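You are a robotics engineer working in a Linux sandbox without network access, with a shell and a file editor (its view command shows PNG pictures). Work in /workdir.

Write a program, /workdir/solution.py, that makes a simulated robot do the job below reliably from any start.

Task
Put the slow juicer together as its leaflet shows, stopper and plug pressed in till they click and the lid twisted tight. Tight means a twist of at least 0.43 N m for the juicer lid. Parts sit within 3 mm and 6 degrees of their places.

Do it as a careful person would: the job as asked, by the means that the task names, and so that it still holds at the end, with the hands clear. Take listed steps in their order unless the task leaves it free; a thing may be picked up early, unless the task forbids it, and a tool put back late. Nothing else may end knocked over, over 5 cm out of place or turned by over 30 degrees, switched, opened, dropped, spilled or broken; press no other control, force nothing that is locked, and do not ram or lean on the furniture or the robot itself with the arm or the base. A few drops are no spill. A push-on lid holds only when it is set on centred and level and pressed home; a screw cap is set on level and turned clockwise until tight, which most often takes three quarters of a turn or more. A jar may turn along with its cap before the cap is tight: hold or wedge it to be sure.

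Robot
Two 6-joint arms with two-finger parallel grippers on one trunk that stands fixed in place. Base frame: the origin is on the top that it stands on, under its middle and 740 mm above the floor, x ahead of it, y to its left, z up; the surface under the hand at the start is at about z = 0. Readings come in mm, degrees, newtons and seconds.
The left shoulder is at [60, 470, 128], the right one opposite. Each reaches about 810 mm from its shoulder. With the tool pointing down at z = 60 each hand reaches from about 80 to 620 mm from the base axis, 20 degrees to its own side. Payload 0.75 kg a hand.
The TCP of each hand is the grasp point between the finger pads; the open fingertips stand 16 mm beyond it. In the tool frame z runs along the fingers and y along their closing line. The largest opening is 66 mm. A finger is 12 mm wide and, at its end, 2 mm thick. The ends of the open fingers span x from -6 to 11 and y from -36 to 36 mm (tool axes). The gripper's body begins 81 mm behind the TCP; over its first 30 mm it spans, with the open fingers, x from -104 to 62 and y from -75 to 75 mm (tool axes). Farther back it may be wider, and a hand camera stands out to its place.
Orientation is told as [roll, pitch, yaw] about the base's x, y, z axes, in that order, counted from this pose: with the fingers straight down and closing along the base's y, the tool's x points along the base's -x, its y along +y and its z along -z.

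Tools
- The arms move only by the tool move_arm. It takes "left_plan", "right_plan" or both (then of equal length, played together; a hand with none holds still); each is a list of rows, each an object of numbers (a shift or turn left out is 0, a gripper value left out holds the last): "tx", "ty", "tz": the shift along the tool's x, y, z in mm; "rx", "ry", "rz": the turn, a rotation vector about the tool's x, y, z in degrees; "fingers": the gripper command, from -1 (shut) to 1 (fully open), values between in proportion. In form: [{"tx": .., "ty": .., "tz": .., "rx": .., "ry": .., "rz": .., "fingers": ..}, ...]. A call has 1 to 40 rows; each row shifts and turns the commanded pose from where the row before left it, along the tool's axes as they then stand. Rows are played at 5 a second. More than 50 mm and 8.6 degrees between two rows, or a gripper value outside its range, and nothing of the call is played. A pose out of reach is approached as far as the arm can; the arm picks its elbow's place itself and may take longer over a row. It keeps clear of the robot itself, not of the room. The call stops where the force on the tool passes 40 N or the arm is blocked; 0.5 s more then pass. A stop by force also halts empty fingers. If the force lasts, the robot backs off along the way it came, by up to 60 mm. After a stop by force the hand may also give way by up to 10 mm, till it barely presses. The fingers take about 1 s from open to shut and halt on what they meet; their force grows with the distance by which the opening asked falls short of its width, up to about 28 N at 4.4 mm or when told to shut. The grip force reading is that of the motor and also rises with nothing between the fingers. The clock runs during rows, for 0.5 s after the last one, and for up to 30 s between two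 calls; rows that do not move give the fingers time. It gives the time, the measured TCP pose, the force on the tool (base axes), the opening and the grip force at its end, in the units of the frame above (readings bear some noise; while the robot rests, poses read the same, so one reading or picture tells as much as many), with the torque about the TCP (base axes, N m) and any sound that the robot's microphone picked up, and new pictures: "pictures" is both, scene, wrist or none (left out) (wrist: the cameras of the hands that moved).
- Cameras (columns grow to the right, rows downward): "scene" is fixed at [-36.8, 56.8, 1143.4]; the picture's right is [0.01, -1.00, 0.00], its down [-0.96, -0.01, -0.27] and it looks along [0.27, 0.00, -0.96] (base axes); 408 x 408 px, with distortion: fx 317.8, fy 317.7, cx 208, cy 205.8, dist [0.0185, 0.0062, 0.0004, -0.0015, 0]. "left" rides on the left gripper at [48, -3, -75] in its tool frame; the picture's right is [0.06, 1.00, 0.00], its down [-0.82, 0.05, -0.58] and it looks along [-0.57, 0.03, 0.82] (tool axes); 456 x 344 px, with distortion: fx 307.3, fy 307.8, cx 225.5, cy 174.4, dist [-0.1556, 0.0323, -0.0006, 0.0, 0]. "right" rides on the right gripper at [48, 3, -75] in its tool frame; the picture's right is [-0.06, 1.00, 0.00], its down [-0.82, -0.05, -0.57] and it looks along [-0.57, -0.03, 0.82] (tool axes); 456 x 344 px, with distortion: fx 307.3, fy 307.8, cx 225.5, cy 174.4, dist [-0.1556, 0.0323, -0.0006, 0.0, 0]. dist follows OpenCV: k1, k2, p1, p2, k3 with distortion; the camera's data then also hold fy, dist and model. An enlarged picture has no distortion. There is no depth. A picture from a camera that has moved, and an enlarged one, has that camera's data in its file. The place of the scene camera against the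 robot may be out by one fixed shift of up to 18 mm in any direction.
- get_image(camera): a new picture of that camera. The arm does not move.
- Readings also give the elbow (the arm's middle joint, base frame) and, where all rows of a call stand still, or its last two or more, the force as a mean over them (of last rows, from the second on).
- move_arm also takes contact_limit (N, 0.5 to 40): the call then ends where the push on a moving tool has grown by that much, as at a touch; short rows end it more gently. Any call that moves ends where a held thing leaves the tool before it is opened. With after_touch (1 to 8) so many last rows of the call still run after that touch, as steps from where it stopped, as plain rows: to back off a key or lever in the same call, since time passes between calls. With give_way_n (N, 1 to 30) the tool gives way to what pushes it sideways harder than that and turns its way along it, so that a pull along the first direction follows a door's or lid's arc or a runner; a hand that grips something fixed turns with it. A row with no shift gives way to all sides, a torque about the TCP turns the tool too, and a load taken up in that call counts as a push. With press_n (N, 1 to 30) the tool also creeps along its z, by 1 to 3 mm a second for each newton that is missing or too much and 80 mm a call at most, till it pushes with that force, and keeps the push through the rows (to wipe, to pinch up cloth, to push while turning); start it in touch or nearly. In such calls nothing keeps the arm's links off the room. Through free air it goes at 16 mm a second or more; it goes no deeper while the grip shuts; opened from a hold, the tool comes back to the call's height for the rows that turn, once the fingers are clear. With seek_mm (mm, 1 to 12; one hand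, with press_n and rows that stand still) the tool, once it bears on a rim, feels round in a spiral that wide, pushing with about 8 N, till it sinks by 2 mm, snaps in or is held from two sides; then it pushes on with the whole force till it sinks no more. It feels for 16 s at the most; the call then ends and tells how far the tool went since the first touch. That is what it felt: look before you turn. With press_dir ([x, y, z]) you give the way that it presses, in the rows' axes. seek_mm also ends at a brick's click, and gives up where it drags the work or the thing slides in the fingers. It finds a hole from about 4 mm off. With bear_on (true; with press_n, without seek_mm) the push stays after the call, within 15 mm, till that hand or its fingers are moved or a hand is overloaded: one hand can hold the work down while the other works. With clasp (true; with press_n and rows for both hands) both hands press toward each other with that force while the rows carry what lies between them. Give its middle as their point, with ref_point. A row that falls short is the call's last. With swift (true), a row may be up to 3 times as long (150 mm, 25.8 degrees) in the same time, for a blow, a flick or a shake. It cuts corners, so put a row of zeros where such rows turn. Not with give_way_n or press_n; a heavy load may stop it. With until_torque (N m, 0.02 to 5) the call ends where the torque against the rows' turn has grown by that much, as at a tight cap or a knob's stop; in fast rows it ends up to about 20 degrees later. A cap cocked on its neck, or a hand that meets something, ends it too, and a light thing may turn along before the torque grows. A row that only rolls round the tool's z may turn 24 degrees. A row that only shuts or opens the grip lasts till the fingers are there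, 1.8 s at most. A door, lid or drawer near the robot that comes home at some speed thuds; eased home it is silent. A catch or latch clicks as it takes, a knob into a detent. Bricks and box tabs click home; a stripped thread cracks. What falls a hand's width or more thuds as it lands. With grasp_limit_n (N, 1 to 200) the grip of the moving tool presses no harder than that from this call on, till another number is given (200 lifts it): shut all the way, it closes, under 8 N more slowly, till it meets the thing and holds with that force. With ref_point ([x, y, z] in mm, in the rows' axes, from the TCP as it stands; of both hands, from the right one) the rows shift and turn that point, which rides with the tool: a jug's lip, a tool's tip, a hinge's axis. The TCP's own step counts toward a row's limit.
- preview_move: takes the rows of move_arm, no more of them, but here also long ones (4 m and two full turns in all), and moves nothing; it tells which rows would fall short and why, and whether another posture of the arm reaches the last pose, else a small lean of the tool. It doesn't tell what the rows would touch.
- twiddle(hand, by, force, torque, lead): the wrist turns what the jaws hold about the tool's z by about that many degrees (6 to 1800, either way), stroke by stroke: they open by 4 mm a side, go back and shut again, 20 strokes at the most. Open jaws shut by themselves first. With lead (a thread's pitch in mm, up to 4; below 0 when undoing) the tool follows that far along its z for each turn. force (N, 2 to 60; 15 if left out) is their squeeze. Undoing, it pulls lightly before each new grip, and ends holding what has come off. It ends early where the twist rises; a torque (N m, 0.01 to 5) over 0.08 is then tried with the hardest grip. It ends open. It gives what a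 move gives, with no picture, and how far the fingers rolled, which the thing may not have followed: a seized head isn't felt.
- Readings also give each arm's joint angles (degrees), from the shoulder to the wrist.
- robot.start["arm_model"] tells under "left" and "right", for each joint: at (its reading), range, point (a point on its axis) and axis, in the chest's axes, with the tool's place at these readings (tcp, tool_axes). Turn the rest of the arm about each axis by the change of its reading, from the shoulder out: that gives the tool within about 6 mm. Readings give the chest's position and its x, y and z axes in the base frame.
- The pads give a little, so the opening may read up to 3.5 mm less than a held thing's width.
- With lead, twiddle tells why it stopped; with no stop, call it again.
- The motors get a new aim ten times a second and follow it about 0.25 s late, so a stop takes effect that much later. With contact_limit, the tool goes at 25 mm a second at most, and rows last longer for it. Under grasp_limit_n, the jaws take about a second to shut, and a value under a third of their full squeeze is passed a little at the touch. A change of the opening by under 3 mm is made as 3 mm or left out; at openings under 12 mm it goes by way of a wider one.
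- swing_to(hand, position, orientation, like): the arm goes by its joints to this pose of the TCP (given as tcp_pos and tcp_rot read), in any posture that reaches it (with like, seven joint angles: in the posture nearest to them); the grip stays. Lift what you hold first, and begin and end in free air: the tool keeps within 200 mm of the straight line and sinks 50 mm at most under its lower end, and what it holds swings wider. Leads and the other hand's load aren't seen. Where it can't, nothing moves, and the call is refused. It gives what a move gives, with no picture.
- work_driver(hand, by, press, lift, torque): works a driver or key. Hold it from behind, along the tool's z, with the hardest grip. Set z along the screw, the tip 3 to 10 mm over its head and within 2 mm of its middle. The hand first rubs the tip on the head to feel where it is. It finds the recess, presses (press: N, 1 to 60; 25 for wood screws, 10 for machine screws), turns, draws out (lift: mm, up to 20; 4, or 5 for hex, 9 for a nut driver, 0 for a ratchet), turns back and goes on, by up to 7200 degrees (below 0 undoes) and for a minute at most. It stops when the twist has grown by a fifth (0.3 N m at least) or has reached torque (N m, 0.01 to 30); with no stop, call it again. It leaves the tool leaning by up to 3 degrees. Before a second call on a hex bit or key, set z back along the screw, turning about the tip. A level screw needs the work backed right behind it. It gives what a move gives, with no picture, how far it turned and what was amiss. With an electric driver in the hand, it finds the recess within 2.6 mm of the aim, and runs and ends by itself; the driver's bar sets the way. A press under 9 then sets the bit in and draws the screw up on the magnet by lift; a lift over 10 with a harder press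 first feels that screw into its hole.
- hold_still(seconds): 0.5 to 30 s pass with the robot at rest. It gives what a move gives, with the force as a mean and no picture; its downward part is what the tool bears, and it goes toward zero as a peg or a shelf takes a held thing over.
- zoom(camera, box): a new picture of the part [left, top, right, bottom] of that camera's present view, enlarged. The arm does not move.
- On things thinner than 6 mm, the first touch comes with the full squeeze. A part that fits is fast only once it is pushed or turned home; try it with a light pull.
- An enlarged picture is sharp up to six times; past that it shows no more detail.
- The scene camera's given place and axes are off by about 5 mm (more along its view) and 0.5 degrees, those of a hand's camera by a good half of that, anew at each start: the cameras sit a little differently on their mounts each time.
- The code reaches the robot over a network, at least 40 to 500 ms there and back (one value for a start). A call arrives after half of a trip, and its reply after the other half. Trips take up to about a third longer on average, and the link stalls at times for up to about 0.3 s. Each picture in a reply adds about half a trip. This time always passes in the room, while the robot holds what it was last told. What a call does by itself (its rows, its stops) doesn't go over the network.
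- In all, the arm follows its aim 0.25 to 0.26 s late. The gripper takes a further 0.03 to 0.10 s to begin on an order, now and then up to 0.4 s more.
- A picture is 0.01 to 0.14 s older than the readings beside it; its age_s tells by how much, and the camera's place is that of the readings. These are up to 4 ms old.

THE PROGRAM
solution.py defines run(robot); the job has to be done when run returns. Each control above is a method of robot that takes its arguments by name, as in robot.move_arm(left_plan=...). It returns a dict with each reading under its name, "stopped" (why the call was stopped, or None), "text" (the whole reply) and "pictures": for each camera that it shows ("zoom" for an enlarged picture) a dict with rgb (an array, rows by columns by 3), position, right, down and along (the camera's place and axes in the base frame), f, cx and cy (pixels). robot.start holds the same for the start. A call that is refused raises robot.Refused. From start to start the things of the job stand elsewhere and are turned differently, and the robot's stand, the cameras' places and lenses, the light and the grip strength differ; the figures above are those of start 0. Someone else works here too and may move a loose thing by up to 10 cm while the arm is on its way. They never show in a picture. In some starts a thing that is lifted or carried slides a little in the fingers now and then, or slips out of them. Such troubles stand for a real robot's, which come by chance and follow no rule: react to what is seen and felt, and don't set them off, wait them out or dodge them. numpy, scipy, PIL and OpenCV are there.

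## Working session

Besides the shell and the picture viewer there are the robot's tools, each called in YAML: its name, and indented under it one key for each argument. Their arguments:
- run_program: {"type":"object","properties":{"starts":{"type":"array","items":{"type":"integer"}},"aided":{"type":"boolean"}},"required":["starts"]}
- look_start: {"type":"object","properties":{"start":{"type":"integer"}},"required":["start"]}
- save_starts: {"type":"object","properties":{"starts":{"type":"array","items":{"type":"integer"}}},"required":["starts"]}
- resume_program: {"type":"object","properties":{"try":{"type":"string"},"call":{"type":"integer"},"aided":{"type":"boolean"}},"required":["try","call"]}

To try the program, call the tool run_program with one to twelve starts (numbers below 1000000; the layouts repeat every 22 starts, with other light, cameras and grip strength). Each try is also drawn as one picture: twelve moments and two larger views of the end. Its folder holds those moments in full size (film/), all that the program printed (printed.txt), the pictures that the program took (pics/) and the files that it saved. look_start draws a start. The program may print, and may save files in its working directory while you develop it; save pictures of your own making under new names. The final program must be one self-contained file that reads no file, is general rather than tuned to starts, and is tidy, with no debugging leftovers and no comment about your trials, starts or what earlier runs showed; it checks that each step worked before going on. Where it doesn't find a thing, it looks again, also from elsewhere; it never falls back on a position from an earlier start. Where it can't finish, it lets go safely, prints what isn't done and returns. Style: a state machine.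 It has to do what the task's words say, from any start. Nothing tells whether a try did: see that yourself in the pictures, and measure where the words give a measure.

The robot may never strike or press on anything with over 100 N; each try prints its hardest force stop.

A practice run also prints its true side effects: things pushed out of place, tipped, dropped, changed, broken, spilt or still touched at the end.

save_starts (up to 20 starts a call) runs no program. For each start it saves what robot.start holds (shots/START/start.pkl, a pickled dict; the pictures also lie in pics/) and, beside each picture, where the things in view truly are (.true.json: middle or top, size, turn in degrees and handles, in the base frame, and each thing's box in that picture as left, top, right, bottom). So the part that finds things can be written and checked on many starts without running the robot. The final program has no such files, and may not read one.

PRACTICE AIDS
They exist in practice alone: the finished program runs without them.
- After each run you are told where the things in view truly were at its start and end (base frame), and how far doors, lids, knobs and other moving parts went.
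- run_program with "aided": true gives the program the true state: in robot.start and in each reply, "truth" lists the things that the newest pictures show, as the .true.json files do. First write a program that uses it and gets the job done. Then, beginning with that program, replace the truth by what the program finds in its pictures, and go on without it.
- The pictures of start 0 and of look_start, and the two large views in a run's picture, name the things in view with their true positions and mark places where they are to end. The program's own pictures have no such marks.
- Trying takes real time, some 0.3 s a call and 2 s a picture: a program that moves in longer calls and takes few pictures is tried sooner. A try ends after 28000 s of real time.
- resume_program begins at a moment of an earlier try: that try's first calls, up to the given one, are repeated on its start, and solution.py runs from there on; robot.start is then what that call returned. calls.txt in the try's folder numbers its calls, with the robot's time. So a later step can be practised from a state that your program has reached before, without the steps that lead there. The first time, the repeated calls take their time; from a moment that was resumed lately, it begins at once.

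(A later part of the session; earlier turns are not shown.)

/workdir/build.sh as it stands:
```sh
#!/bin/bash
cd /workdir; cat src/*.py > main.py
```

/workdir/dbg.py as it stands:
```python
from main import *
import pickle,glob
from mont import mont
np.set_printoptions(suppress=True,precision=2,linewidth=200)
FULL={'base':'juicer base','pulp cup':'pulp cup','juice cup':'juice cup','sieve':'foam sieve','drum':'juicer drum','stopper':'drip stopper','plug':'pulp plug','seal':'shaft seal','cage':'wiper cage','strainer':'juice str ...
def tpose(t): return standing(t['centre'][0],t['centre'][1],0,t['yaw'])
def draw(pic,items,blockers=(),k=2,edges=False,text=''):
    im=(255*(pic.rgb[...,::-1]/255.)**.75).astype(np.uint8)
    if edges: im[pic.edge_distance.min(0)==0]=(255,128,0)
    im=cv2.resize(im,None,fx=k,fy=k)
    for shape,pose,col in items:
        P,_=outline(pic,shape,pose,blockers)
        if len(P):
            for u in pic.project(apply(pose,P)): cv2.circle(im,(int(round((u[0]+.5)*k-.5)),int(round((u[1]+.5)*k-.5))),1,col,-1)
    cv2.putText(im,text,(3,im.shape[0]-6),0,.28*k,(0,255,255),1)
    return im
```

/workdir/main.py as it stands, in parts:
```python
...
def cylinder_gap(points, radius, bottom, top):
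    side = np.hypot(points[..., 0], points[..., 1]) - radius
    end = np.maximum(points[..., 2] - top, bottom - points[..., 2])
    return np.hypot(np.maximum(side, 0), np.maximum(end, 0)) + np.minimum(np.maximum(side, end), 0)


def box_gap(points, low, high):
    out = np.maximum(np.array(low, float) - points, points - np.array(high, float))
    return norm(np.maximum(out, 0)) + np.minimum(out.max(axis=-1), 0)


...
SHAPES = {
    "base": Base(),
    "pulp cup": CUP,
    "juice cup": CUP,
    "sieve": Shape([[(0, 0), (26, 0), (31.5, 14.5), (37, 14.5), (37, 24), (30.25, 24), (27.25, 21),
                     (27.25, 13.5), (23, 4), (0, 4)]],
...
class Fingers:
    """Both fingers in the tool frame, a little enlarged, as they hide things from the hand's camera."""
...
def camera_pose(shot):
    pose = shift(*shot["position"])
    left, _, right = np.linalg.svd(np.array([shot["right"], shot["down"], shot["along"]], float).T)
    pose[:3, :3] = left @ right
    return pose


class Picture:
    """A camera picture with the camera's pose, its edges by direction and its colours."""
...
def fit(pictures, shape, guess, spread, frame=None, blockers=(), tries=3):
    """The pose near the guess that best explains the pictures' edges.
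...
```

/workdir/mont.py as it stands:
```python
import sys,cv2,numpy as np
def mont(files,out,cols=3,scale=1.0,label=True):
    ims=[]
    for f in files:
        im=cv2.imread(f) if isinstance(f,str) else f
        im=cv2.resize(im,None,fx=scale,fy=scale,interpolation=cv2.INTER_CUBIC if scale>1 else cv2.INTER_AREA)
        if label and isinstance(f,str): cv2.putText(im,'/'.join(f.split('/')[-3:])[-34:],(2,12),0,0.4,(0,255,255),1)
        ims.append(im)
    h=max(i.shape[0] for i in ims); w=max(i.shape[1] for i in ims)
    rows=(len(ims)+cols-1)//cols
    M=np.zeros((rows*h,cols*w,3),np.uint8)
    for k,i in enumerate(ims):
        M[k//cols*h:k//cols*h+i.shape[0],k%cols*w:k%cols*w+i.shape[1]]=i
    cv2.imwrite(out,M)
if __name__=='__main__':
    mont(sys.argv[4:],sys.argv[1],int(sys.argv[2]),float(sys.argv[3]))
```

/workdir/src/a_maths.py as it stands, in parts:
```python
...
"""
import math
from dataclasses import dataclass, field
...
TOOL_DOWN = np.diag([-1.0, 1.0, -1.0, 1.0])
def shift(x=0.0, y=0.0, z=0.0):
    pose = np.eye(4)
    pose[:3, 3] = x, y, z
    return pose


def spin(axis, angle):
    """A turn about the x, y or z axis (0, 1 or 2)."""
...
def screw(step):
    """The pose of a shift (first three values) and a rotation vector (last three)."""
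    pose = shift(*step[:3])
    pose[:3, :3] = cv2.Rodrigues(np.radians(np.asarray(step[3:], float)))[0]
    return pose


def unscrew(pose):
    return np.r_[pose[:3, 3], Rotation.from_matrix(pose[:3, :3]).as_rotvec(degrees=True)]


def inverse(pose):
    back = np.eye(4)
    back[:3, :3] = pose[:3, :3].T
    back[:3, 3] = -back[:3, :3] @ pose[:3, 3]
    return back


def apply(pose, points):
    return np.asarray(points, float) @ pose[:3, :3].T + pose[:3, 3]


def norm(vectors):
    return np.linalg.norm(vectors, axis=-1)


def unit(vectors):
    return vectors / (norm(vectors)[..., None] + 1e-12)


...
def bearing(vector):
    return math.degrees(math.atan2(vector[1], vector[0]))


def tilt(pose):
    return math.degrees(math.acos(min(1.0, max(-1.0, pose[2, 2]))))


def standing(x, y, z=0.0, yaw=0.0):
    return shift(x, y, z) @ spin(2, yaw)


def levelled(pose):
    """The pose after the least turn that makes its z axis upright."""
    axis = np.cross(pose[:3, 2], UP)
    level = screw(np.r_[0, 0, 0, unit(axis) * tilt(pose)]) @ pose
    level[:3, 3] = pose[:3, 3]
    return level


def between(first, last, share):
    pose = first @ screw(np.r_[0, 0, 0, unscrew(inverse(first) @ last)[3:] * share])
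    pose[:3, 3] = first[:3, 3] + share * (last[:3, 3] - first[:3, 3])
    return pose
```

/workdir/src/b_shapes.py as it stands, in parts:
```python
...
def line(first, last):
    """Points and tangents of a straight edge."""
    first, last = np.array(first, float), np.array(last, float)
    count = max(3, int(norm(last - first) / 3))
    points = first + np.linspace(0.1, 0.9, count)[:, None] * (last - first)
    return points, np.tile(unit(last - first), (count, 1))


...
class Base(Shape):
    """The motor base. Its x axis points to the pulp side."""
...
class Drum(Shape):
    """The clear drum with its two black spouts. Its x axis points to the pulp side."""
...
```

```bash
cd /workdir
cat > src/d_arm.py <<'EOF'
# ---------------------------------------------------------------- arms

class Trouble(Exception):
    """A step did not work; the state machine decides what follows."""


JOINT_AXES = (2, 1, 1, 2, 1, 2)
LINKS = (shift(), shift(), shift(60, 0, 300), shift(0, 0, 300), shift(), shift())
HAND = 199.7
LOWEST = np.array([-170, -98, 14, -100, 14, -168.0])
HIGHEST = np.array([170, 65, 168, 100, 122, 168.0])
ROW_KEYS = ("tx", "ty", "tz", "rx", "ry", "rz")


def chain(joints):
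    """The frames of the six joints and of the tool, from the shoulder."""
    frames = [np.eye(4)]
    for link, axis, angle in zip(LINKS, JOINT_AXES, joints):
        frames.append(frames[-1] @ link @ spin(axis, angle))
    return frames[1:] + [frames[-1] @ shift(0, 0, HAND)]


def solve(pose):
    """The elbow-up joint angles for a tool pose from the shoulder; a pose too far away stretches the arm."""
    x, y, z = pose[:3, 3] - HAND * pose[:3, 2]
    reach, upper = math.hypot(x, y), math.hypot(60, 300)
    span = max(math.hypot(reach, z), 10.0)
    fold = math.acos(min(1.0, (upper ** 2 + span ** 2 - 300 ** 2) / (2 * upper * span)))
    rise = math.atan2(reach, z) - fold
    forearm = math.degrees(math.atan2(reach - upper * math.sin(rise), z - upper * math.cos(rise)))
    waist, shoulder = bearing((x, y)), math.degrees(rise - math.atan2(60, 300))
    wrist = (spin(2, waist) @ spin(1, forearm)).T @ pose
    return np.array([waist, shoulder, forearm - shoulder, bearing(wrist[:2, 2]), tilt(wrist),
                     bearing((-wrist[2, 0], wrist[2, 1]))])


class Arm:
    """One arm: its calibrated kinematics, and moves that allow for the sag and friction of its joints."""

    def __init__(self, robot, side):
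        self.robot, self.side = robot, side
        self.outward = 1 if side == "left" else -1
        self.shoulder = shift(60, 470 * self.outward, 128)
        self.calibrate(np.zeros(18))
        self.note(robot.start)
        self.mount = inverse(self.reading) @ camera_pose(robot.start["pictures"][side])
        self.command, self.aim = None, self.joints
        self.slack, self.trim = np.zeros(6), np.zeros(6)
        self.load = None

    def calibrate(self, errors):
        """Takes the errors of the six joints, of the arm's stand and of the camera's mount."""
        self.errors = np.array(errors)
        self.stand = self.shoulder @ screw(errors[6:12])
        self.mount_error = screw(errors[12:])

    def note(self, reply):
        turn = Rotation.from_euler("xyz", reply[f"{self.side}_tcp_rot"], degrees=True).as_rotvec(degrees=True)
        self.reading = screw(np.r_[reply[f"{self.side}_tcp_pos"], turn]) @ TOOL_DOWN
        self.joints = solve(inverse(self.shoulder) @ self.reading)
        self.opening = reply[f"{self.side}_opening"]
        self.reply = reply

    def frames(self, joints):
        return [self.stand @ frame for frame in chain(joints + self.errors[:6])]

    def tool(self, joints=None):
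        return self.stand @ chain((self.joints if joints is None else joints) + self.errors[:6])[-1]

    def camera(self, joints=None):
        return self.tool(joints) @ self.mount @ self.mount_error

    def reach(self, pose, spare=0.0):
        """The joint readings at which the tool truly has this pose, or None."""
        joints = solve(inverse(self.stand) @ pose) - self.errors[:6]
        return joints if ((joints > LOWEST + spare) & (joints < HIGHEST - spare)).all() else None

    def look(self):
        shot = self.robot.get_image(camera=self.side)["pictures"][self.side]
        return Picture(shot, self.camera(), [(Fingers(self.opening), self.tool())])

    def order(self, joints):
        """The pose to command so that the joints come to rest at these readings."""
        reach = norm(chain(joints)[3][:2, 3])
        sag = np.array([0, 0.65 - 0.0036 * reach, -0.1, 0, 0, 0])
        friction = np.array([0.13, 0.45 + 0.0014 * reach, 0.45, 0.1, 0.2, 0.1])
        return self.shoulder @ chain(joints + sag + friction * self.slack + self.trim)[-1]

    def synchronise(self):
        """Makes the commanded pose known again, after a call that has changed it by itself."""
        self.aim, self.slack, self.trim = self.joints, np.zeros(6), np.zeros(6)
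        self.command = self.order(self.aim)
        turn = Rotation.from_matrix((self.command @ TOOL_DOWN)[:3, :3]).as_euler("xyz", degrees=True)
        self.note(self.robot.swing_to(hand=self.side, position=self.command[:3, 3].tolist(), orientation=turn.tolist(),
                                      like=list(self.reply[f"{self.side}_joint angles"])))
        self.exact = True

    def play(self, rows, **options):
        """Plays rows and tells why they were stopped, if they were."""
        for first in range(0, len(rows), 40):
            self.note(self.robot.move_arm(**{f"{self.side}_plan": rows[first:first + 40]}, **options))
            if self.reply["stopped"]:
                self.lose_track()
                break
        return self.reply["stopped"]

    def lose_track(self):
        self.aim, self.slack, self.exact = self.joints, np.zeros(6), False
        self.command = self.order(self.aim)

    def rows(self, path):
        """One row or more for each of these joint readings."""
        rows = []
        for joints in path:
            self.slack = np.clip(self.slack + (joints - self.aim) / 0.04, -1, 1)
            self.aim, first, last = joints, self.command, self.order(joints)
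            step = unscrew(inverse(first) @ last)
            count = 1 + int(max(norm(step[:3]) / 48, norm(step[3:]) / 8.3))
            for k in range(count):
                pose = between(first, last, (k + 1) / count)
                rows.append(dict(zip(ROW_KEYS, unscrew(inverse(self.command) @ pose).tolist())))
                self.command = pose
        return rows

    def follow(self, path, opening=None):
        rows = self.rows(path) + [{}]
        if opening is not None:
            rows[0]["fingers"] = min(1.0, opening / 33 - 1)
        stopped = self.play(rows)
        if stopped:
            raise Trouble(f"the {self.side} arm was stopped: {stopped}")

    def straight(self, pose, step, start=None):
        """The joint readings along the straight way to a pose, in steps of so many mm."""
        first = self.tool(self.aim if start is None else start)
        way = unscrew(inverse(first) @ pose)
        count = 1 + int(max(norm(way[:3]), 4 * norm(way[3:])) / step)
        path = [solve(inverse(self.stand) @ between(first, pose, (k + 1) / count)) - self.errors[:6]
                for k in range(count)]
        if self.reach(pose, -4) is None:
            raise Trouble(f"the {self.side} arm does not reach there")
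        return path

    def slide(self, pose, step=12.0, opening=None):
        self.follow(self.straight(pose, step), opening)

    def settle(self, point, goal, tolerance=0.5, rise=8.0):
        """Brings a point that rides with the tool straight over its goal, and tells by how much it still misses."""
        for attempt in range(8):
            miss = goal - apply(self.tool(), point)
            if norm(miss[:2]) < tolerance and abs(miss[2]) < 2.0:
                break
            if attempt < 2 and (norm(miss[:2]) > 3.0 or abs(miss[2]) > 2.0):
                pose = self.tool(self.aim)
                self.trim += self.aim - self.joints
                self.follow(self.straight(shift(0, 0, rise) @ pose, 20)
                            + self.straight(pose, 4, self.straight(shift(0, 0, rise) @ pose, 20)[-1]))
            elif norm(miss[:2]) < tolerance:
                break
            else:
                self.nudge(point, miss[:2])
        return goal - apply(self.tool(), point)

    def nudge(self, point, miss):
        """A small level correction by the waist and wrist, whose friction is least."""
        rates = np.array([apply(self.tool(self.joints + step), point) - apply(self.tool(), point)
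                          for step in np.eye(6)])[:, :2] * np.array([1, 0, 0, 0.5, 1, 0])[:, None]
        step = 0.8 * np.array([1, 0, 0, 0.5, 1, 0]) * (rates @ np.linalg.solve(rates.T @ rates + 0.3 * np.eye(2), miss))
        self.slack = np.clip(self.slack + step / 0.08, -1, 1)
        self.trim += step
        self.follow([self.aim])

    def grip(self, opening, force=200):
        """Sets the fingers to an opening, or shuts them with a limited force."""
        return self.play([{"fingers": opening / 33 - 1}, {}], grasp_limit_n=force)


EOF
cat > src/e_room.py <<'EOF'
# ---------------------------------------------------------------- room

def box_points(low, high, spacing=20):
    axes = [np.linspace(a, b, 2 + int((b - a) / spacing)) for a, b in zip(low, high)]
    return np.stack(np.meshgrid(*axes), -1).reshape(-1, 3)


HAND_BODY = np.concatenate([box_points((-36, -83, -106), (36, 83, -66), 25), box_points((42, -26, -98), (70, 26, -66)),
                            box_points((-110, -28, -141), (-40, 28, -79), 25)])
FINGER = np.array([(2.5 + side * (6 + 0.3 * depth), thick, 16 - depth) for side in (-1, 0, 1) for depth, thick in
                   ((0, 2), (8, 5), (16, 8), (24, 13), (31, 17), (43, 22), (56, 26), (70, 26))])


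def hand_points(opening):
    finger = FINGER + (0, opening / 2, 0)
    return np.concatenate([finger, finger * (1, -1, 1), HAND_BODY])


class Room:
    """What stands where, and how near the arms come to it."""

    def __init__(self):
        self.poses = {}
        self.leaflet = standing(634, -70)

    def blockers(self, but=None):
        return [(SHAPES[name], pose) for name, pose in self.poses.items() if name != but]

    def gaps(self, points, but=None):
        """How far each point is from the table, the robot's own stands, the leaflet and the parts."""
        sheet = apply(inverse(self.leaflet), points)
        slope = (0.44 * (sheet[:, 2] - 12) - 0.9 * (sheet[:, 0] + 97))
        stands = np.c_[points[:, 0] - 60, np.abs(points[:, 1]) - 470, points[:, 2]]
        gaps = np.minimum.reduce([
            points[:, 2] + 6,
            np.maximum(box_gap(sheet, (-97, -200, 0), (100, 200, 270)), slope),
            cylinder_gap(points, 47, 0, 85), box_gap(points, (-300, -32, 0), (22, 32, 900)),
            cylinder_gap(stands, 100, 0, 15), cylinder_gap(stands, 68, 0, 150),
            box_gap(points, (150, 440, 0), (900, 1200, 40)), box_gap(points, (0, -1200, 0), (900, -600, 60))])
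        for shape, pose in self.blockers(but):
            near = norm(points - pose[:3, 3]) < shape.bound + shape.height / 2 + 70
            if near.any():
                gaps[near] = np.minimum(gaps[near], shape.gap(apply(inverse(pose), points[near])))
        return gaps

    def clearance(self, arm, path, points, but=None):
        """The least gap along a path of joint readings, of the arm's links and of points that ride with the tool."""
        spots, radii = [], []
        for joints in path:
            _, shoulder, elbow, wrist, _, _, tool = arm.frames(joints)
            spots += [apply(tool, points), np.linspace(elbow[:3, 3], wrist[:3, 3], 7),
                      apply(tool, [(0, 0, -130), (0, 0, -165)])]
            radii += [np.zeros(len(points)), np.full(9, 42.0)]
        return float((self.gaps(np.concatenate(spots), but) - np.concatenate(radii)).min())

    def route(self, arm, goal, points, but=None):
        """Up, over and down to the goal's joint readings, no higher than it takes to keep clear."""
        start = arm.aim
        ups, downs = self.risers(arm, start, points, but), self.risers(arm, goal, points, but)
        best, best_score = None, -np.inf
        for (up, up_gap), (down, down_gap) in sorted(itertools.product(ups, downs),
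                                                     key=lambda pair: len(pair[0][0]) + len(pair[1][0])):
            count = 2 + int(max(norm(arm.tool(up[-1])[:3, 3] - arm.tool(down[-1])[:3, 3]) / 24,
                                np.abs(up[-1] - down[-1]).max() / 5))
            shares = np.linspace(0, 1, count + 1)
            over = [up[-1] + (down[-1] - up[-1]) * share for share in (shares + shares ** 2 * (3 - 2 * shares)) / 2]
            score = min(self.clearance(arm, over, points, but), up_gap, down_gap, 28.0)
            if score > best_score + 1:
                best, best_score = up[1:] + over + down[::-1][1:], score
            if score >= 28:
                break
        if best_score < 6:
            raise Trouble(f"the {arm.side} arm has no free way")
        return best

    def risers(self, arm, joints, points, but):
        """Ways up from these joint readings, of growing height, each with its clearance."""
        pose, path, ways, gap = arm.tool(joints), [joints], [], np.inf
        spare = max(0.0, 28 - self.clearance(arm, path, points, but))
        for rise in range(0, 280, 20):
            if rise:
                higher = arm.reach(shift(0, 0, 20) @ pose)
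                path = path + [path[-1] - (0, 2.5, 0, 0, 0, 0) if higher is None else higher]
                pose = arm.tool(path[-1])
                gap = min(gap, self.clearance(arm, path[-1:], points, but) + spare)
            if rise in (0, 40, 80, 140, 200, 260):
                ways.append((path, gap))
        return ways


EOF
sed -i 's/^import math$/import itertools\nimport math/' src/a_maths.py
python - <<'EOF'
import sys; sys.path.insert(0,'/workdir')
import os; os.system('/workdir/build.sh')
from main import *
import pickle
cams=pickle.load(open('/workdir/tmp/scams.pkl','rb'))
# parking study
G=np.stack(np.meshgrid(np.arange(40,660,20),np.arange(-540,340,20),[20]),-1).reshape(-1,3)
G=G[(np.hypot(G[:,0]-60,np.abs(G[:,1])-470)>120)&~((G[:,0]>540)&(G[:,1]>-270))]
for side in (1,-1):
  for w in (30,60,90,120):
    for r,z in ((200,250),(300,330),(380,250),(450,250)):
        q=solve(standing(r,0,z-128)@TOOL_DOWN); q[0]=w*side; F=[shift(60,470*side,128)@f for f in chain(q)]
        P=np.concatenate([np.linspace(F[a][:3,3],F[b][:3,3],8) for a,b in ((1,2),(2,3),(3,6))])
        o=[]
        for c in cams.values() if isinstance(cams,dict) else cams:
            d=unit(c[:3,3]-G); v=P[None]-G[:,None]; t=(v*d[:,None]).sum(2); o.append(int((norm(v-t[...,None]*d[:,None]).min(1)<55).sum()))
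        print(side,w,r,z,o)
EOF
```

```text
1 30 200 250 [0, 45, 0, 0, 154, 0, 0, 0, 0, 0, 0, 0]
1 30 300 330 [0, 1, 0, 0, 141, 0, 0, 0, 0, 0, 0, 0]
1 30 380 250 [0, 0, 0, 0, 53, 0, 0, 0, 0, 0, 0, 0]
1 30 450 250 [0, 0, 0, 0, 2, 0, 0, 0, 0, 0, 0, 0]
1 60 200 250 [0, 90, 0, 0, 141, 0, 0, 0, 0, 0, 0, 0]
1 60 300 330 [0, 0, 0, 0, 75, 0, 0, 0, 0, 0, 0, 0]
1 60 380 250 [0, 0, 0, 0, 13, 0, 0, 0, 0, 0, 0, 0]
1 60 450 250 [0, 0, 0, 0, 0, 0, 0, 0, 0, 0, 0, 0]
1 90 200 250 [0, 99, 0, 0, 147, 0, 3, 0, 0, 0, 0, 0]
1 90 300 330 [0, 0, 0, 0, 62, 0, 0, 0, 0, 0, 0, 0]
1 90 380 250 [0, 0, 0, 0, 7, 0, 0, 0, 0, 0, 0, 0]
1 90 450 250 [0, 0, 0, 0, 0, 0, 0, 0, 0, 0, 0, 0]
1 120 200 250 [0, 91, 0, 0, 139, 0, 0, 0, 0, 0, 0, 0]
1 120 300 330 [0, 0, 0, 0, 65, 0, 0, 0, 0, 0, 0, 0]
1 120 380 250 [0, 0, 0, 0, 12, 0, 0, 0, 0, 0, 0, 0]
1 120 450 250 [0, 0, 0, 0, 0, 0, 0, 0, 0, 0, 0, 0]
-1 30 200 250 [0, 0, 0, 0, 0, 3, 0, 0, 0, 5, 7, 3]
-1 30 300 330 [0, 0, 1, 0, 0, 4, 0, 0, 0, 5, 8, 4]
-1 30 380 250 [0, 0, 2, 0, 0, 6, 0, 1, 0, 7, 9, 7]
-1 30 450 250 [1, 0, 4, 1, 0, 8, 0, 2, 0, 9, 10, 8]
-1 60 200 250 [0, 0, 0, 0, 0, 6, 0, 0, 0, 2, 11, 4]
-1 60 300 330 [0, 0, 0, 0, 0, 4, 0, 0, 0, 2, 6, 2]
-1 60 380 250 [0, 0, 0, 0, 0, 2, 0, 0, 0, 1, 3, 2]
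-1 60 450 250 [0, 0, 0, 0, 0, 2, 0, 0, 0, 1, 2, 1]
-1 90 200 250 [1, 0, 5, 1, 0, 27, 0, 1, 0, 12, 42, 19]
-1 90 300 330 [0, 0, 0, 0, 0, 2, 0, 0, 0, 1, 4, 2]
-1 90 380 250 [0, 0, 0, 0, 0, 1, 0, 0, 0, 0, 1, 0]
-1 90 450 250 [0, 0, 0, 0, 0, 0, 0, 0, 0, 0, 0, 0]
-1 120 200 250 [5, 0, 28, 3, 0, 46, 0, 18, 0, 33, 63, 40]
-1 120 300 330 [0, 0, 0, 0, 0, 2, 0, 0, 0, 1, 4, 1]
-1 120 380 250 [0, 0, 0, 0, 0, 0, 0, 0, 0, 0, 0, 0]
-1 120 450 250 [0, 0, 0, 0, 0, 0, 0, 0, 0, 0, 0, 0]
```

View /workdir/runs/010_start0/film.png

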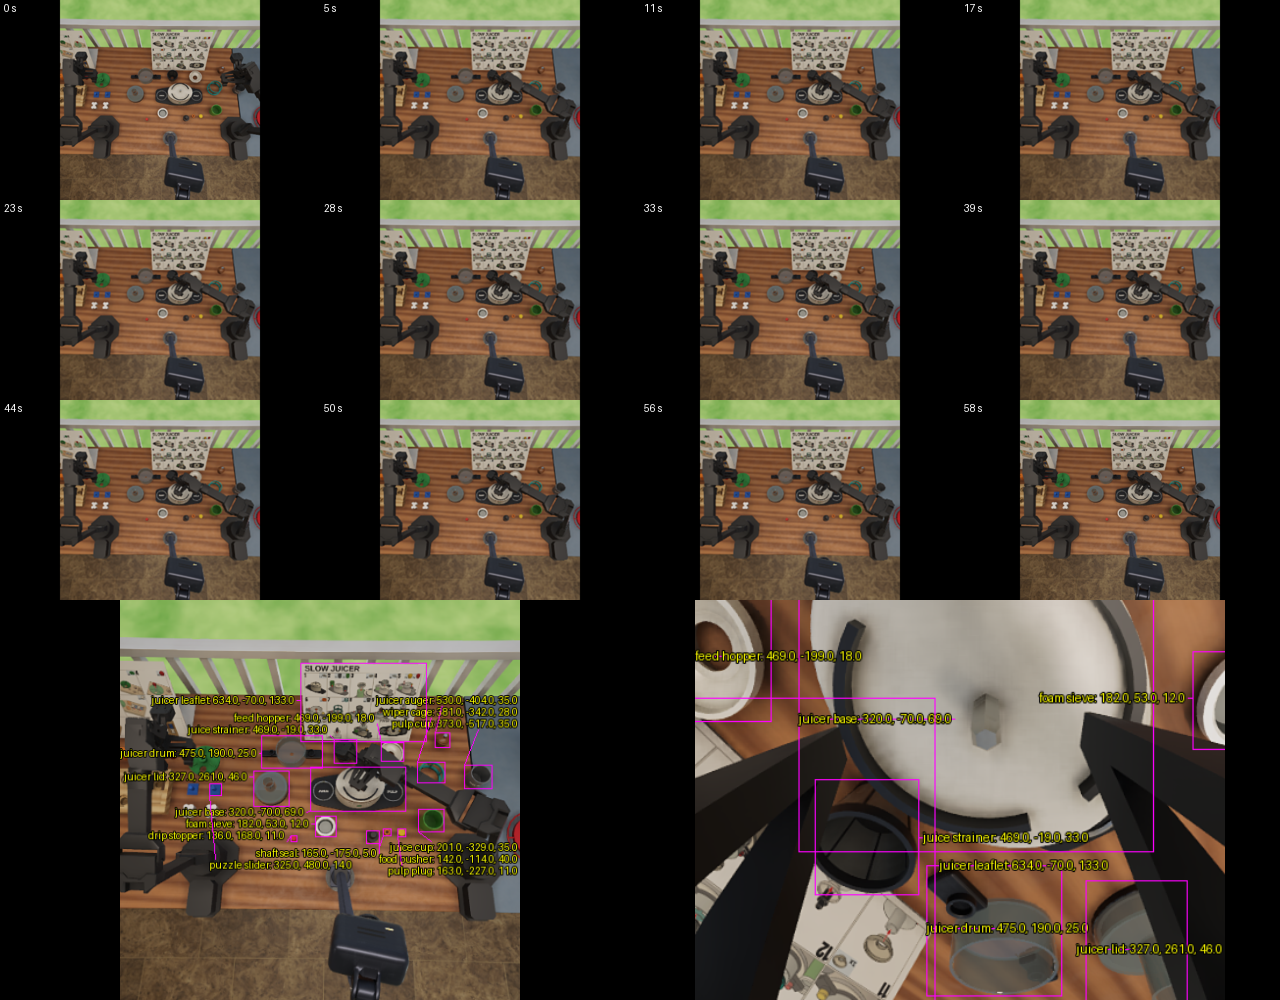

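```bash
cd /workdir; cat > src/f_parts.py <<'EOF'
# ---------------------------------------------------------------- parts and grasps

@dataclass
class Part:
    """Where a part belongs and how the fingers take it."""

    name: str
    parent: str     # what it is seated on
    x: float        # its seat in the parent's frame
    z: float
    entry: float    # how far above the seat it first meets what is there
    offset: float   # from its axis to the middle of what the fingers take
    width: float    # of what the fingers take
    tips: float     # height of the fingertips on it
    squeeze: float = 200

    @property
    def shape(self):
        return SHAPES[self.name]

    def grasp(self, turn, lean, side):
        """The tool's pose in the part's frame; it leans about the closing line."""
        tips = shift(0, side * self.offset, self.tips + 6 * abs(math.sin(math.radians(lean))))
        return spin(2, turn) @ tips @ spin(1, -lean) @ TOOL_DOWN @ shift(0, 0, -16)


PARTS = [
    Part("pulp cup", "base", Base.RING_X, Base.TRAY, 5, 34.3, 3, 54),
    Part("juice cup", "base", -Base.RING_X, Base.TRAY, 5, 34.3, 3, 54),
    Part("sieve", "juice cup", 0, 55.5, 14.5, 32.1, 10, 16),
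    Part("drum", "base", 0, Base.DECK, 34, 56.1, 4, 30),
    Part("stopper", "drum", Drum.JUICE_X, 13, 9, 0, 20, 11),
    Part("plug", "drum", Drum.PULP_X, 13, 9, 0, 28, 11),
    Part("seal", "drum", 0, Drum.FLOOR, 29, 0, 24, 2, 8),
    Part("cage", "drum", 0, Drum.FLOOR, 45, 45.25, 4.5, 47),
    Part("strainer", "drum", 0, Drum.FLOOR, 55, 39.25, 4.5, 57),
    Part("auger", "drum", 0, 14, 56, 0, 13.5, 58),
    Part("lid", "drum", 0, 40, 44, 0, 43.4, 69),
    Part("hopper", "lid", 0, 79.5, 12, 45.75, 4.5, 27),
    Part("pusher", "lid", 0, 50, 65, 0, 24.6, 60),
]
BACK = shift(0, 0, -55)
LEANS = (0, 10, -10, 20, -20, 30, -30, 40, -40, 50, -50)


@dataclass
class Plan:
    arm: Arm
    grasp: np.ndarray   # the tool in the part's frame
    yaw: float          # of the part where it is put down
    cost: float


def strain(arm, poses):
    """How awkward these tool poses are for the arm, and the joint readings for them."""
    path = []
    for pose in poses:
        path.append(arm.reach(pose, 3))
        if path[-1] is None:
            return np.inf, None
    _, _, elbow, roll, pitch, twist = np.abs(path).T
    return (max(0, 40 - elbow.min()) / 14) ** 2 + (roll.max() / 60) ** 2 + (twist.max() / 200) ** 2 \
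        + (max(0, 35 - pitch.min()) / 10) ** 2, path


def crowding(gap):
    return np.inf if gap < 2.5 else 4 * (max(0, 14 - gap) / 10) ** 2


def plan_move(room, arms, part, target, entry):
    """The arm, grasp and final turn that suit both the place where the part stands and its target."""
    hand = hand_points(part.width + 16)

    def cost_at(arm, pose, rise, limit):
        cost, path = strain(arm, (pose, shift(0, 0, rise) @ pose, pose @ BACK))
        return cost + crowding(room.clearance(arm, path, hand, part.name)) if cost < limit else np.inf

    source, best = room.poses[part.name], Plan(None, None, 0, 40.0)
    turns = np.arange(0, 360, 15.0)
    for lean, arm, side in itertools.product(LEANS, arms, (1, -1) if part.offset else (1,)):
        limit = best.cost - (lean / 20) ** 2
        picks = np.array([cost_at(arm, source @ part.grasp(turn, lean, side), 30, limit) for turn in turns])
        if picks.min() >= limit:
            continue
        puts = np.array([cost_at(arm, target @ part.grasp(turn, lean, side), entry + 14, limit - picks.min())
                         for turn in turns])
        pick, put = ((picks + puts).argmin(),) * 2 if part.shape.keyed else (picks.argmin(), puts.argmin())
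        if picks[pick] + puts[put] < limit:
            best = Plan(arm, part.grasp(turns[pick], lean, side), turns[put] - turns[pick],
                        picks[pick] + puts[put] + (lean / 20) ** 2)
    return best if best.arm else None


# ---------------------------------------------------------------- calibration

ERROR_SPREAD = np.array([0.6, 0.6, 0.6, 2.5, 2.5, 2.5, 4, 4, 4, 0.5, 0.5, 0.5, 2.5, 2.5, 2.5, 0.4, 0.4, 0.4])


def viewpoint(arm, point, turn, pitch, roll, distance):
    """The tool pose from which the hand's camera looks at a point; turn counts from the arm's own bearing."""
    heading = bearing(point - arm.shoulder[:3, 3])
    pose = spin(2, heading) @ spin(1, -pitch) @ spin(0, roll) @ spin(2, turn) @ TOOL_DOWN
    camera = pose @ arm.mount
    pose[:3, 3] = point - distance * camera[:3, 2] - camera[:3, 3]
    return pose


def adjust(arm, base, base_spread, sightings):
    """Fits the arm's errors and the base's place to sightings (joints, base in the camera, weight)."""
    def placed(values):
        return base @ standing(values[18], values[19], 0, values[20])

    def misses(values):
        arm.calibrate(values[:18])
        out = [values / np.r_[ERROR_SPREAD, base_spread]]
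        for joints, seen, weight in sightings:
            miss = weight @ unscrew(inverse(arm.camera(joints) @ seen) @ placed(values))
            out.append(miss / (1 + miss @ miss / 40) ** 0.35)
        return np.concatenate(out)

    values = least_squares(misses, np.r_[arm.errors, 0, 0, 0], x_scale=np.r_[ERROR_SPREAD, base_spread]).x
    rest = misses(values)[21:].reshape(-1, 6)
    return placed(values), norm(rest)


def sighting(joints, picture, found):
    doubt = np.linalg.inv(found.information + 1e-3 * np.eye(6)) + np.diag([0.25, 0.25, 0.25, 0.08, 0.08, 0.08]) ** 2
    return joints, inverse(picture.pose) @ found.pose, np.linalg.cholesky(np.linalg.inv(doubt)).T


EOF
cat > exp1.py <<'EOF'
from dbg import *
import time
class X:
    def __init__(s,robot):
        s.robot=robot; s.arms={h:Arm(robot,h) for h in ('right','left')}; s.room=Room(); s.n=0; s.truth={}; s.tr(robot.start)
    def tr(s,r):
        for t in r.get('truth',[]): s.truth[t['name']]=t
    def see(s):
        r=s.robot.get_image(camera='scene'); s.tr(r); return r
    def save(s,tag,pic,items,text=''):
        s.n+=1; cv2.imwrite(f'd{s.n:03d}_{tag.replace(" ","")}.jpg',draw(pic,items,text=text))
    def travel(s,arm,pose,opening=None,pts=None,but=None):
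        q=arm.reach(pose) if pose.ndim==2 else pose
        if not arm.exact: arm.synchronise()
        arm.trim*=0
        arm.follow(s.room.route(arm,q,hand_points(66) if pts is None else pts,but),opening)
    def park(s,arm,pts=None):
        s.travel(arm,arm.shoulder@spin(2,60*arm.outward)@shift(420,0,172)@TOOL_DOWN,pts=pts)
    def start(s):
        for a in s.arms.values(): a.synchronise()
        for a in s.arms.values():
            q=a.joints.copy(); up=a.reach(shift(0,0,max(0,320-a.tool()[2,3]))@a.tool()); a.follow([q+(up-q)*k/3 for k in (1,2,3)] if up is not None else [q-(0,8,0,0,0,0)])
            s.park(a)
        s.see()
        for n,f in FULL.items():
            if f in s.truth: s.room.poses[n]=tpose(s.truth[f])
            else: print('not in truth',n)
        if 'juicer leaflet' in s.truth: s.room.leaflet=standing(*s.truth['juicer leaflet']['centre'][:2])
    def calib(s,arm,spread):
        base=s.room.poses['base']; prior=base; S=[]; K=[]
        for turn,pitch,roll,dist in ((0,0,0,260),(70,15,0,250),(-70,15,0,250),(150,35,0,240),(0,10,25,220),(0,10,-25,220),(-150,45,10,240),(100,30,-20,200),(-100,30,20,200),(0,-12,0,190)):
            for extra in (0,10,20,30):
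                pose=viewpoint(arm,apply(base,(0,0,90)),turn,pitch+extra,roll,dist); q=arm.reach(pose,3)
                if q is not None and s.room.clearance(arm,[q],hand_points(66))>35: break
            else: print('skip view'); continue
            s.travel(arm,q); pic=arm.look(); k=len(S)
            f=fit([pic],SHAPES['base'],base@shift(0,0,0),np.array([14,14,8,2.5,2.5,3])*(1 if k<3 else .5),frame=base@shift(0,0,100),blockers=s.room.blockers('base'),tries=5)
            f=fit([pic],SHAPES['base'],f.pose,[3,3,3,1,1,1],blockers=s.room.blockers('base'))
            if f.support>.55:
                S.append(sighting(arm.joints,pic,f)); base,res=adjust(arm,prior,spread,S)
            print('view',turn,pitch+extra,'sup %.2f seen %.2f'%(f.support,f.seen),unscrew(inverse(s.room.poses['base'])@f.pose))
            s.room.poses['base']=base
        print(arm.side,arm.errors,'res',res,'base',base[:3,3],bearing(base[:,0]))
    def move(s,part):
        room=s.room; sh=part.shape; name=part.name
        seat=room.poses[part.parent]@shift(part.x,0,part.z); t0=time.time()
        plan=plan_move(room,s.arms.values(),part,seat,part.entry)
        if plan is None: print('NO PLAN',name); return False
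        arm=plan.arm; print('==',name,arm.side,'lean %.0f cost %.1f'%(180-tilt(plan.grasp),plan.cost),'t %.1f'%(time.time()-t0))
        for a in s.arms.values():
            if a is not arm and abs(a.joints[0]-60*a.outward)>3: s.park(a)
        s.travel(arm,room.poses[name]@plan.grasp@BACK,66); pic=arm.look()
        f=fit([pic],sh,room.poses[name],[4,4,1.5,.5,.5,2 if sh.keyed else 0],blockers=room.blockers(name))
        s.save(name+'look',pic,[(sh,f.pose,(0,255,0))]); print(' look sup %.2f seen %.2f'%(f.support,f.seen),f.pose[:3,3]-room.poses[name][:3,3])
        pose=levelled(f.pose); room.poses[name]=pose; G=pose@plan.grasp; tip=(0,0,16)
        pre=G@shift(0,0,-(sh.height-part.tips)-5); arm.slide(pre,opening=min(66,part.width+18)); m=arm.settle(tip,apply(pre,tip),1.0)
        arm.slide(G,6); print(' settle',m,'at',apply(G,tip)-apply(arm.tool(),tip))
        st=arm.grip(0,part.squeeze); held=inverse(arm.tool())@pose; print(' grip',arm.opening,arm.reply[arm.side+'_finger_force'],st,apply(G,tip)-apply(arm.tool(),tip))
        room.poses.pop(name); arm.slide(shift(0,0,30)@G,6); pic=arm.look()
        held=s.inhand(arm,pic,part,held,'lift')
        pts=np.concatenate([hand_points(part.width),apply(held,sh.points[::6])])
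        def goal(dz):
            P=seat@spin(2,plan.yaw)
            T_=P@inverse(held)
            return shift(0,0,dz)@T_
        s.travel(arm,goal(part.entry+14),pts=pts); pic=arm.look()
        held=s.inhand(arm,pic,part,held,'hover')
        m=arm.settle(held[:3,3],seat[:3,3]+(0,0,part.entry+14),3)
        arm.slide(goal(part.entry+4),4); m=arm.settle(held[:3,3],seat[:3,3]+(0,0,part.entry+4)); print(' settle',m)
        for dz in (part.entry-4,0,-6):
            arm.slide(goal(dz),4); print('  dz',dz,(arm.tool()@held)[:3,3]-seat[:3,3],arm.reply[arm.side+'_force'],[l for l in arm.reply['text'].split('\n') if 'sound' in l or 'click' in l])
        pic=arm.look(); s.inhand(arm,pic,part,held,'seated')
        arm.slide(goal(0),4); arm.grip(min(66,part.width+14)); arm.slide(goal(0)@shift(0,0,-(sh.height-part.tips)-8),6); arm.slide(goal(0)@BACK,opening=66); arm.grip(66); pic=arm.look()
        f=fit([pic],sh,seat@spin(2,plan.yaw),[3,3,3,2,2,2 if sh.keyed else 0],blockers=room.blockers(name))
        s.save(name+'done',pic,[(sh,f.pose,(0,255,0))]); print(' done sup %.2f seen %.2f'%(f.support,f.seen),f.pose[:3,3]-seat[:3,3],'tilt %.1f'%tilt(f.pose),'seat',seat[:3,3])
        s.see(); t=s.truth[FULL[name]]; print(' truth',t['centre'],t['foot_top_z'],t['tilt'],t['yaw'])
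        room.poses[name]=standing(*f.pose[:2,3],seat[2,3],bearing(f.pose[:,0])); return True
    def inhand(s,arm,pic,part,held,tag):
        T_=arm.tool(); f=fit([pic],part.shape,T_@held,[2,1.5,2,4,4,2],frame=T_@shift(0,0,12))
        new=inverse(T_)@f.pose; s.save(part.name+tag,pic,[(part.shape,f.pose,(0,255,0))])
        print(' ',tag,'sup %.2f seen %.2f'%(f.support,f.seen),unscrew(shift(0,0,-12)@new@inverse(held)@shift(0,0,12)),'tilt %.1f'%tilt(f.pose),'open',arm.opening); return new
def run(robot):
    x=X(robot); x.start()
    for a in x.arms.values(): cv2.imwrite('park_'+a.side+'.png',a.look().rgb[...,::-1])
    x.calib(x.arms['right'],[15,15,1]); x.park(x.arms['right']); x.calib(x.arms['left'],[.1,.1,.02])
    for p in PARTS[:10]:
        try: x.move(p)
        except Trouble as e: print('TROUBLE',e); break
EOF
cat > solution.py <<'EOF'
import sys; sys.path.insert(0,'/workdir')
from exp1 import run
EOF
./build.sh; python -c "import exp1"
```

```text
(no output)
```

run_program:
  starts: [0]
  aided: true

```text
start 0: the program ran to its end; ended at 617 s after 333 calls; force stops 0; side effects: none; picture: runs/011_start0/film.png
truly, at the start (base frame, mm): juicer base middle [320.0, -70.0, 69.0], turned -90.0 degrees; juice cup middle [201.0, -329.0, 35.0], turned 66.0 degrees; pulp cup middle [373.0, -517.0, 35.0], turned -116.0 degrees; foam sieve middle [182.0, 53.0, 12.0], turned 157.0 degrees; juicer drum middle [475.0, 190.0, 25.0], turned -90.0 degrees; shaft seal middle [165.0, -175.0, 5.0], turned 178.0 degrees; wiper cage middle [381.0, -342.0, 28.0], turned -76.0 degrees; juice strainer middle [469.0, -19.0, 33.0], turned -74.0 degrees; juicer auger middle [530.0, -404.0, 35.0], turned 69.0 degrees; feed hopper middle [469.0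, -199.0, 18.0], turned -90.0 degrees; food pusher middle [142.0, -114.0, 40.0], turned 36.0 degrees; drip stopper middle [136.0, 168.0, 11.0], turned 76.0 degrees; pulp plug middle [163.0, -227.0, 11.0], turned 69.0 degrees; juicer lid middle [327.0, 261.0, 46.0], turned -6.0 degrees; puzzle slider middle [325.0, 480.0, 14.0], turned -90.0 degrees; locking bone middle [235.0, 480.0, 11.0], turned -90.0 degrees
truly, at the end (base frame, mm): juicer base middle [320.0, -70.0, 69.0], turned -90.0 degrees; juice cup middle [318.0, 61.0, 47.0], turned 72.0 degrees; pulp cup middle [320.0, -202.0, 47.0], turned -60.0 degrees; foam sieve middle [321.0, 66.0, 83.0], turned 102.0 degrees; juicer drum middle [320.0, -69.0, 130.0], turned -90.0 degrees; shaft seal middle [165.0, -175.0, 5.0], turned 178.0 degrees; wiper cage middle [319.0, -69.0, 138.0], turned 15.0 degrees; juice strainer middle [319.0, -67.0, 143.0], turned 149.0 degrees; juicer auger middle [319.0, -70.0, 168.0], turned -122.0 degrees; feed hopper middle [469.0, -199.0, 18.0], turned -90.0 degrees; food pusher middle [142.0, -114.0, 40.0], turned 36.0 degrees; drip stopper middle [320.0, 8.0, 131.0], turned 59.0 degrees; pulp plug middle [319.0, -149.0, 131.0], turned 81.0 degrees; juicer lid middle [327.0, 261.0, 46.0], turned -6.0 degrees; puzzle board middle [310.0, 810.0, 33.0], turned -90.0 degrees; hiding cup middle [465.0, 840.0, 21.0], turned -90.0 degrees
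[0.58 1.69 2.21] [2.0, 4.0, 9.3] []
  dz -6 [0.99 1.97 1.47] [3.6, 3.3, 19.7] []
  seated sup 0.74 seen 0.48 [-0.06  0.1   0.19  0.56 -0.95 -0.  ] tilt 2.1 open 26.1
 done sup 0.83 seen 0.62 [0.02 1.52 3.96] tilt 0.7 seat [ 328.06 -155.48  117.  ]
 truth [319.0, -149.0, 131.0] [120.0, 142.0] 0 81.0
NO PLAN seal
== cage right lean 20 cost 6.1 t 1.1
 look sup 0.86 seen 0.49 [ 6.78 -6.   -1.99]
 settle [0.62 0.31 2.72] at [-0.85 -0.45 -0.11]
 grip 3.3 28.3 None [-0.87 -0.24  0.78]
  lift sup 0.83 seen 0.21 [-1.09  0.6   1.04  0.45 -0.49 -0.48] tilt 0.8 open 3.3
  hover sup 0.85 seen 0.22 [-0.25 -0.57 -1.22 -1.25  0.76 -0.66] tilt 2.0 open 3.3
 settle [-0.17  0.12  1.64]
  dz 41 [ 0.43  0.32 38.67] [9.2, 20.3, 5.7] []
  dz 0 [-0.1   0.73 -1.13] [0.2, 3.7, 9.4] []
  dz -6 [ 0.32  1.27 -0.85] [3.1, 11.0, 22.3] []
  seated sup 0.93 seen 0.21 [-0.03  0.07 -0.26 -0.6   0.5  -0.14] tilt 0.4 open 3.3
 done sup 0.89 seen 0.48 [-0.78  0.13 -1.24] tilt 0.2 seat [329.72 -75.5  109.  ]
 truth [319.0, -70.0, 138.0] [110.0, 165.0] 0 15.0
== strainer right lean 20 cost 6.8 t 0.6
 look sup 0.92 seen 0.49 [10.42 -7.29 -1.64]
 settle [-0.38 -0.06 -3.05] at [ 0.29 -0.76 -2.34]
 grip 3.9 27.6 None [-1.22 -1.95 -2.48]
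  lift sup 0.94 seen 0.23 [ 2.17  0.73  0.44 -0.43 -0.1   1.59] tilt 1.1 open 3.9
  hover sup 0.94 seen 0.23 [ 0.08  0.03 -0.35 -0.35 -0.06 -0.07] tilt 1.2 open 3.9
 settle [ 0.03 -0.17 -2.47]
  dz 51 [-0.23  0.45 53.66] [9.5, 20.2, 8.2] []
  dz 0 [0.69 2.68 1.67] [9.2, 17.0, 4.2] []
  dz -6 [ 0.14  2.77 -0.41] [6.7, 15.9, 8.4] []
  seated sup 0.93 seen 0.24 [ 0.1   0.02 -0.41 -0.22  0.28 -0.05] tilt 0.5 open 3.9
 done sup 0.90 seen 0.49 [-0.79  2.78 -0.83] tilt 0.2 seat [329.72 -75.5  109.  ]
 truth [319.0, -67.0, 143.0] [110.0, 175.0] 0 149.0
== auger right lean 20 cost 6.3 t 0.5
 look sup 0.96 seen 0.59 [ 6.78 -7.72 -1.42]
 settle [-0.04  0.18  1.  ] at [-0.54  0.11 -0.69]
 grip 12.9 28.0 None [-0.37  0.14 -0.9 ]
  lift sup 0.89 seen 0.30 [ 0.55 -0.21  0.29  0.13 -1.76 -0.  ] tilt 1.5 open 12.9
  hover sup 0.94 seen 0.30 [ 0.16 -0.03 -1.97 -0.35  0.37 -0.04] tilt 1.2 open 12.9
 settle [ 0.56 -0.3   0.1 ]
  dz 52 [ 0.93  1.01 51.57] [11.2, 21.5, 8.6] []
  dz 0 [ 0.77  1.5  15.23] [6.3, 13.7, 13.5] []
  dz -6 [ 1.94  1.79 15.02] [4.7, 12.3, 17.3] []
  seated sup 0.92 seen 0.31 [ 0.59 -0.04 -0.99 -0.02  0.7  -0.  ] tilt 2.6 open 13.2
 done sup 0.80 seen 0.54 [-0.96  0.34 12.53] tilt 0.6 seat [329.72 -75.5  118.  ]
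 truth [319.0, -70.0, 168.0] [132.0, 204.0] 2 -122.0
```

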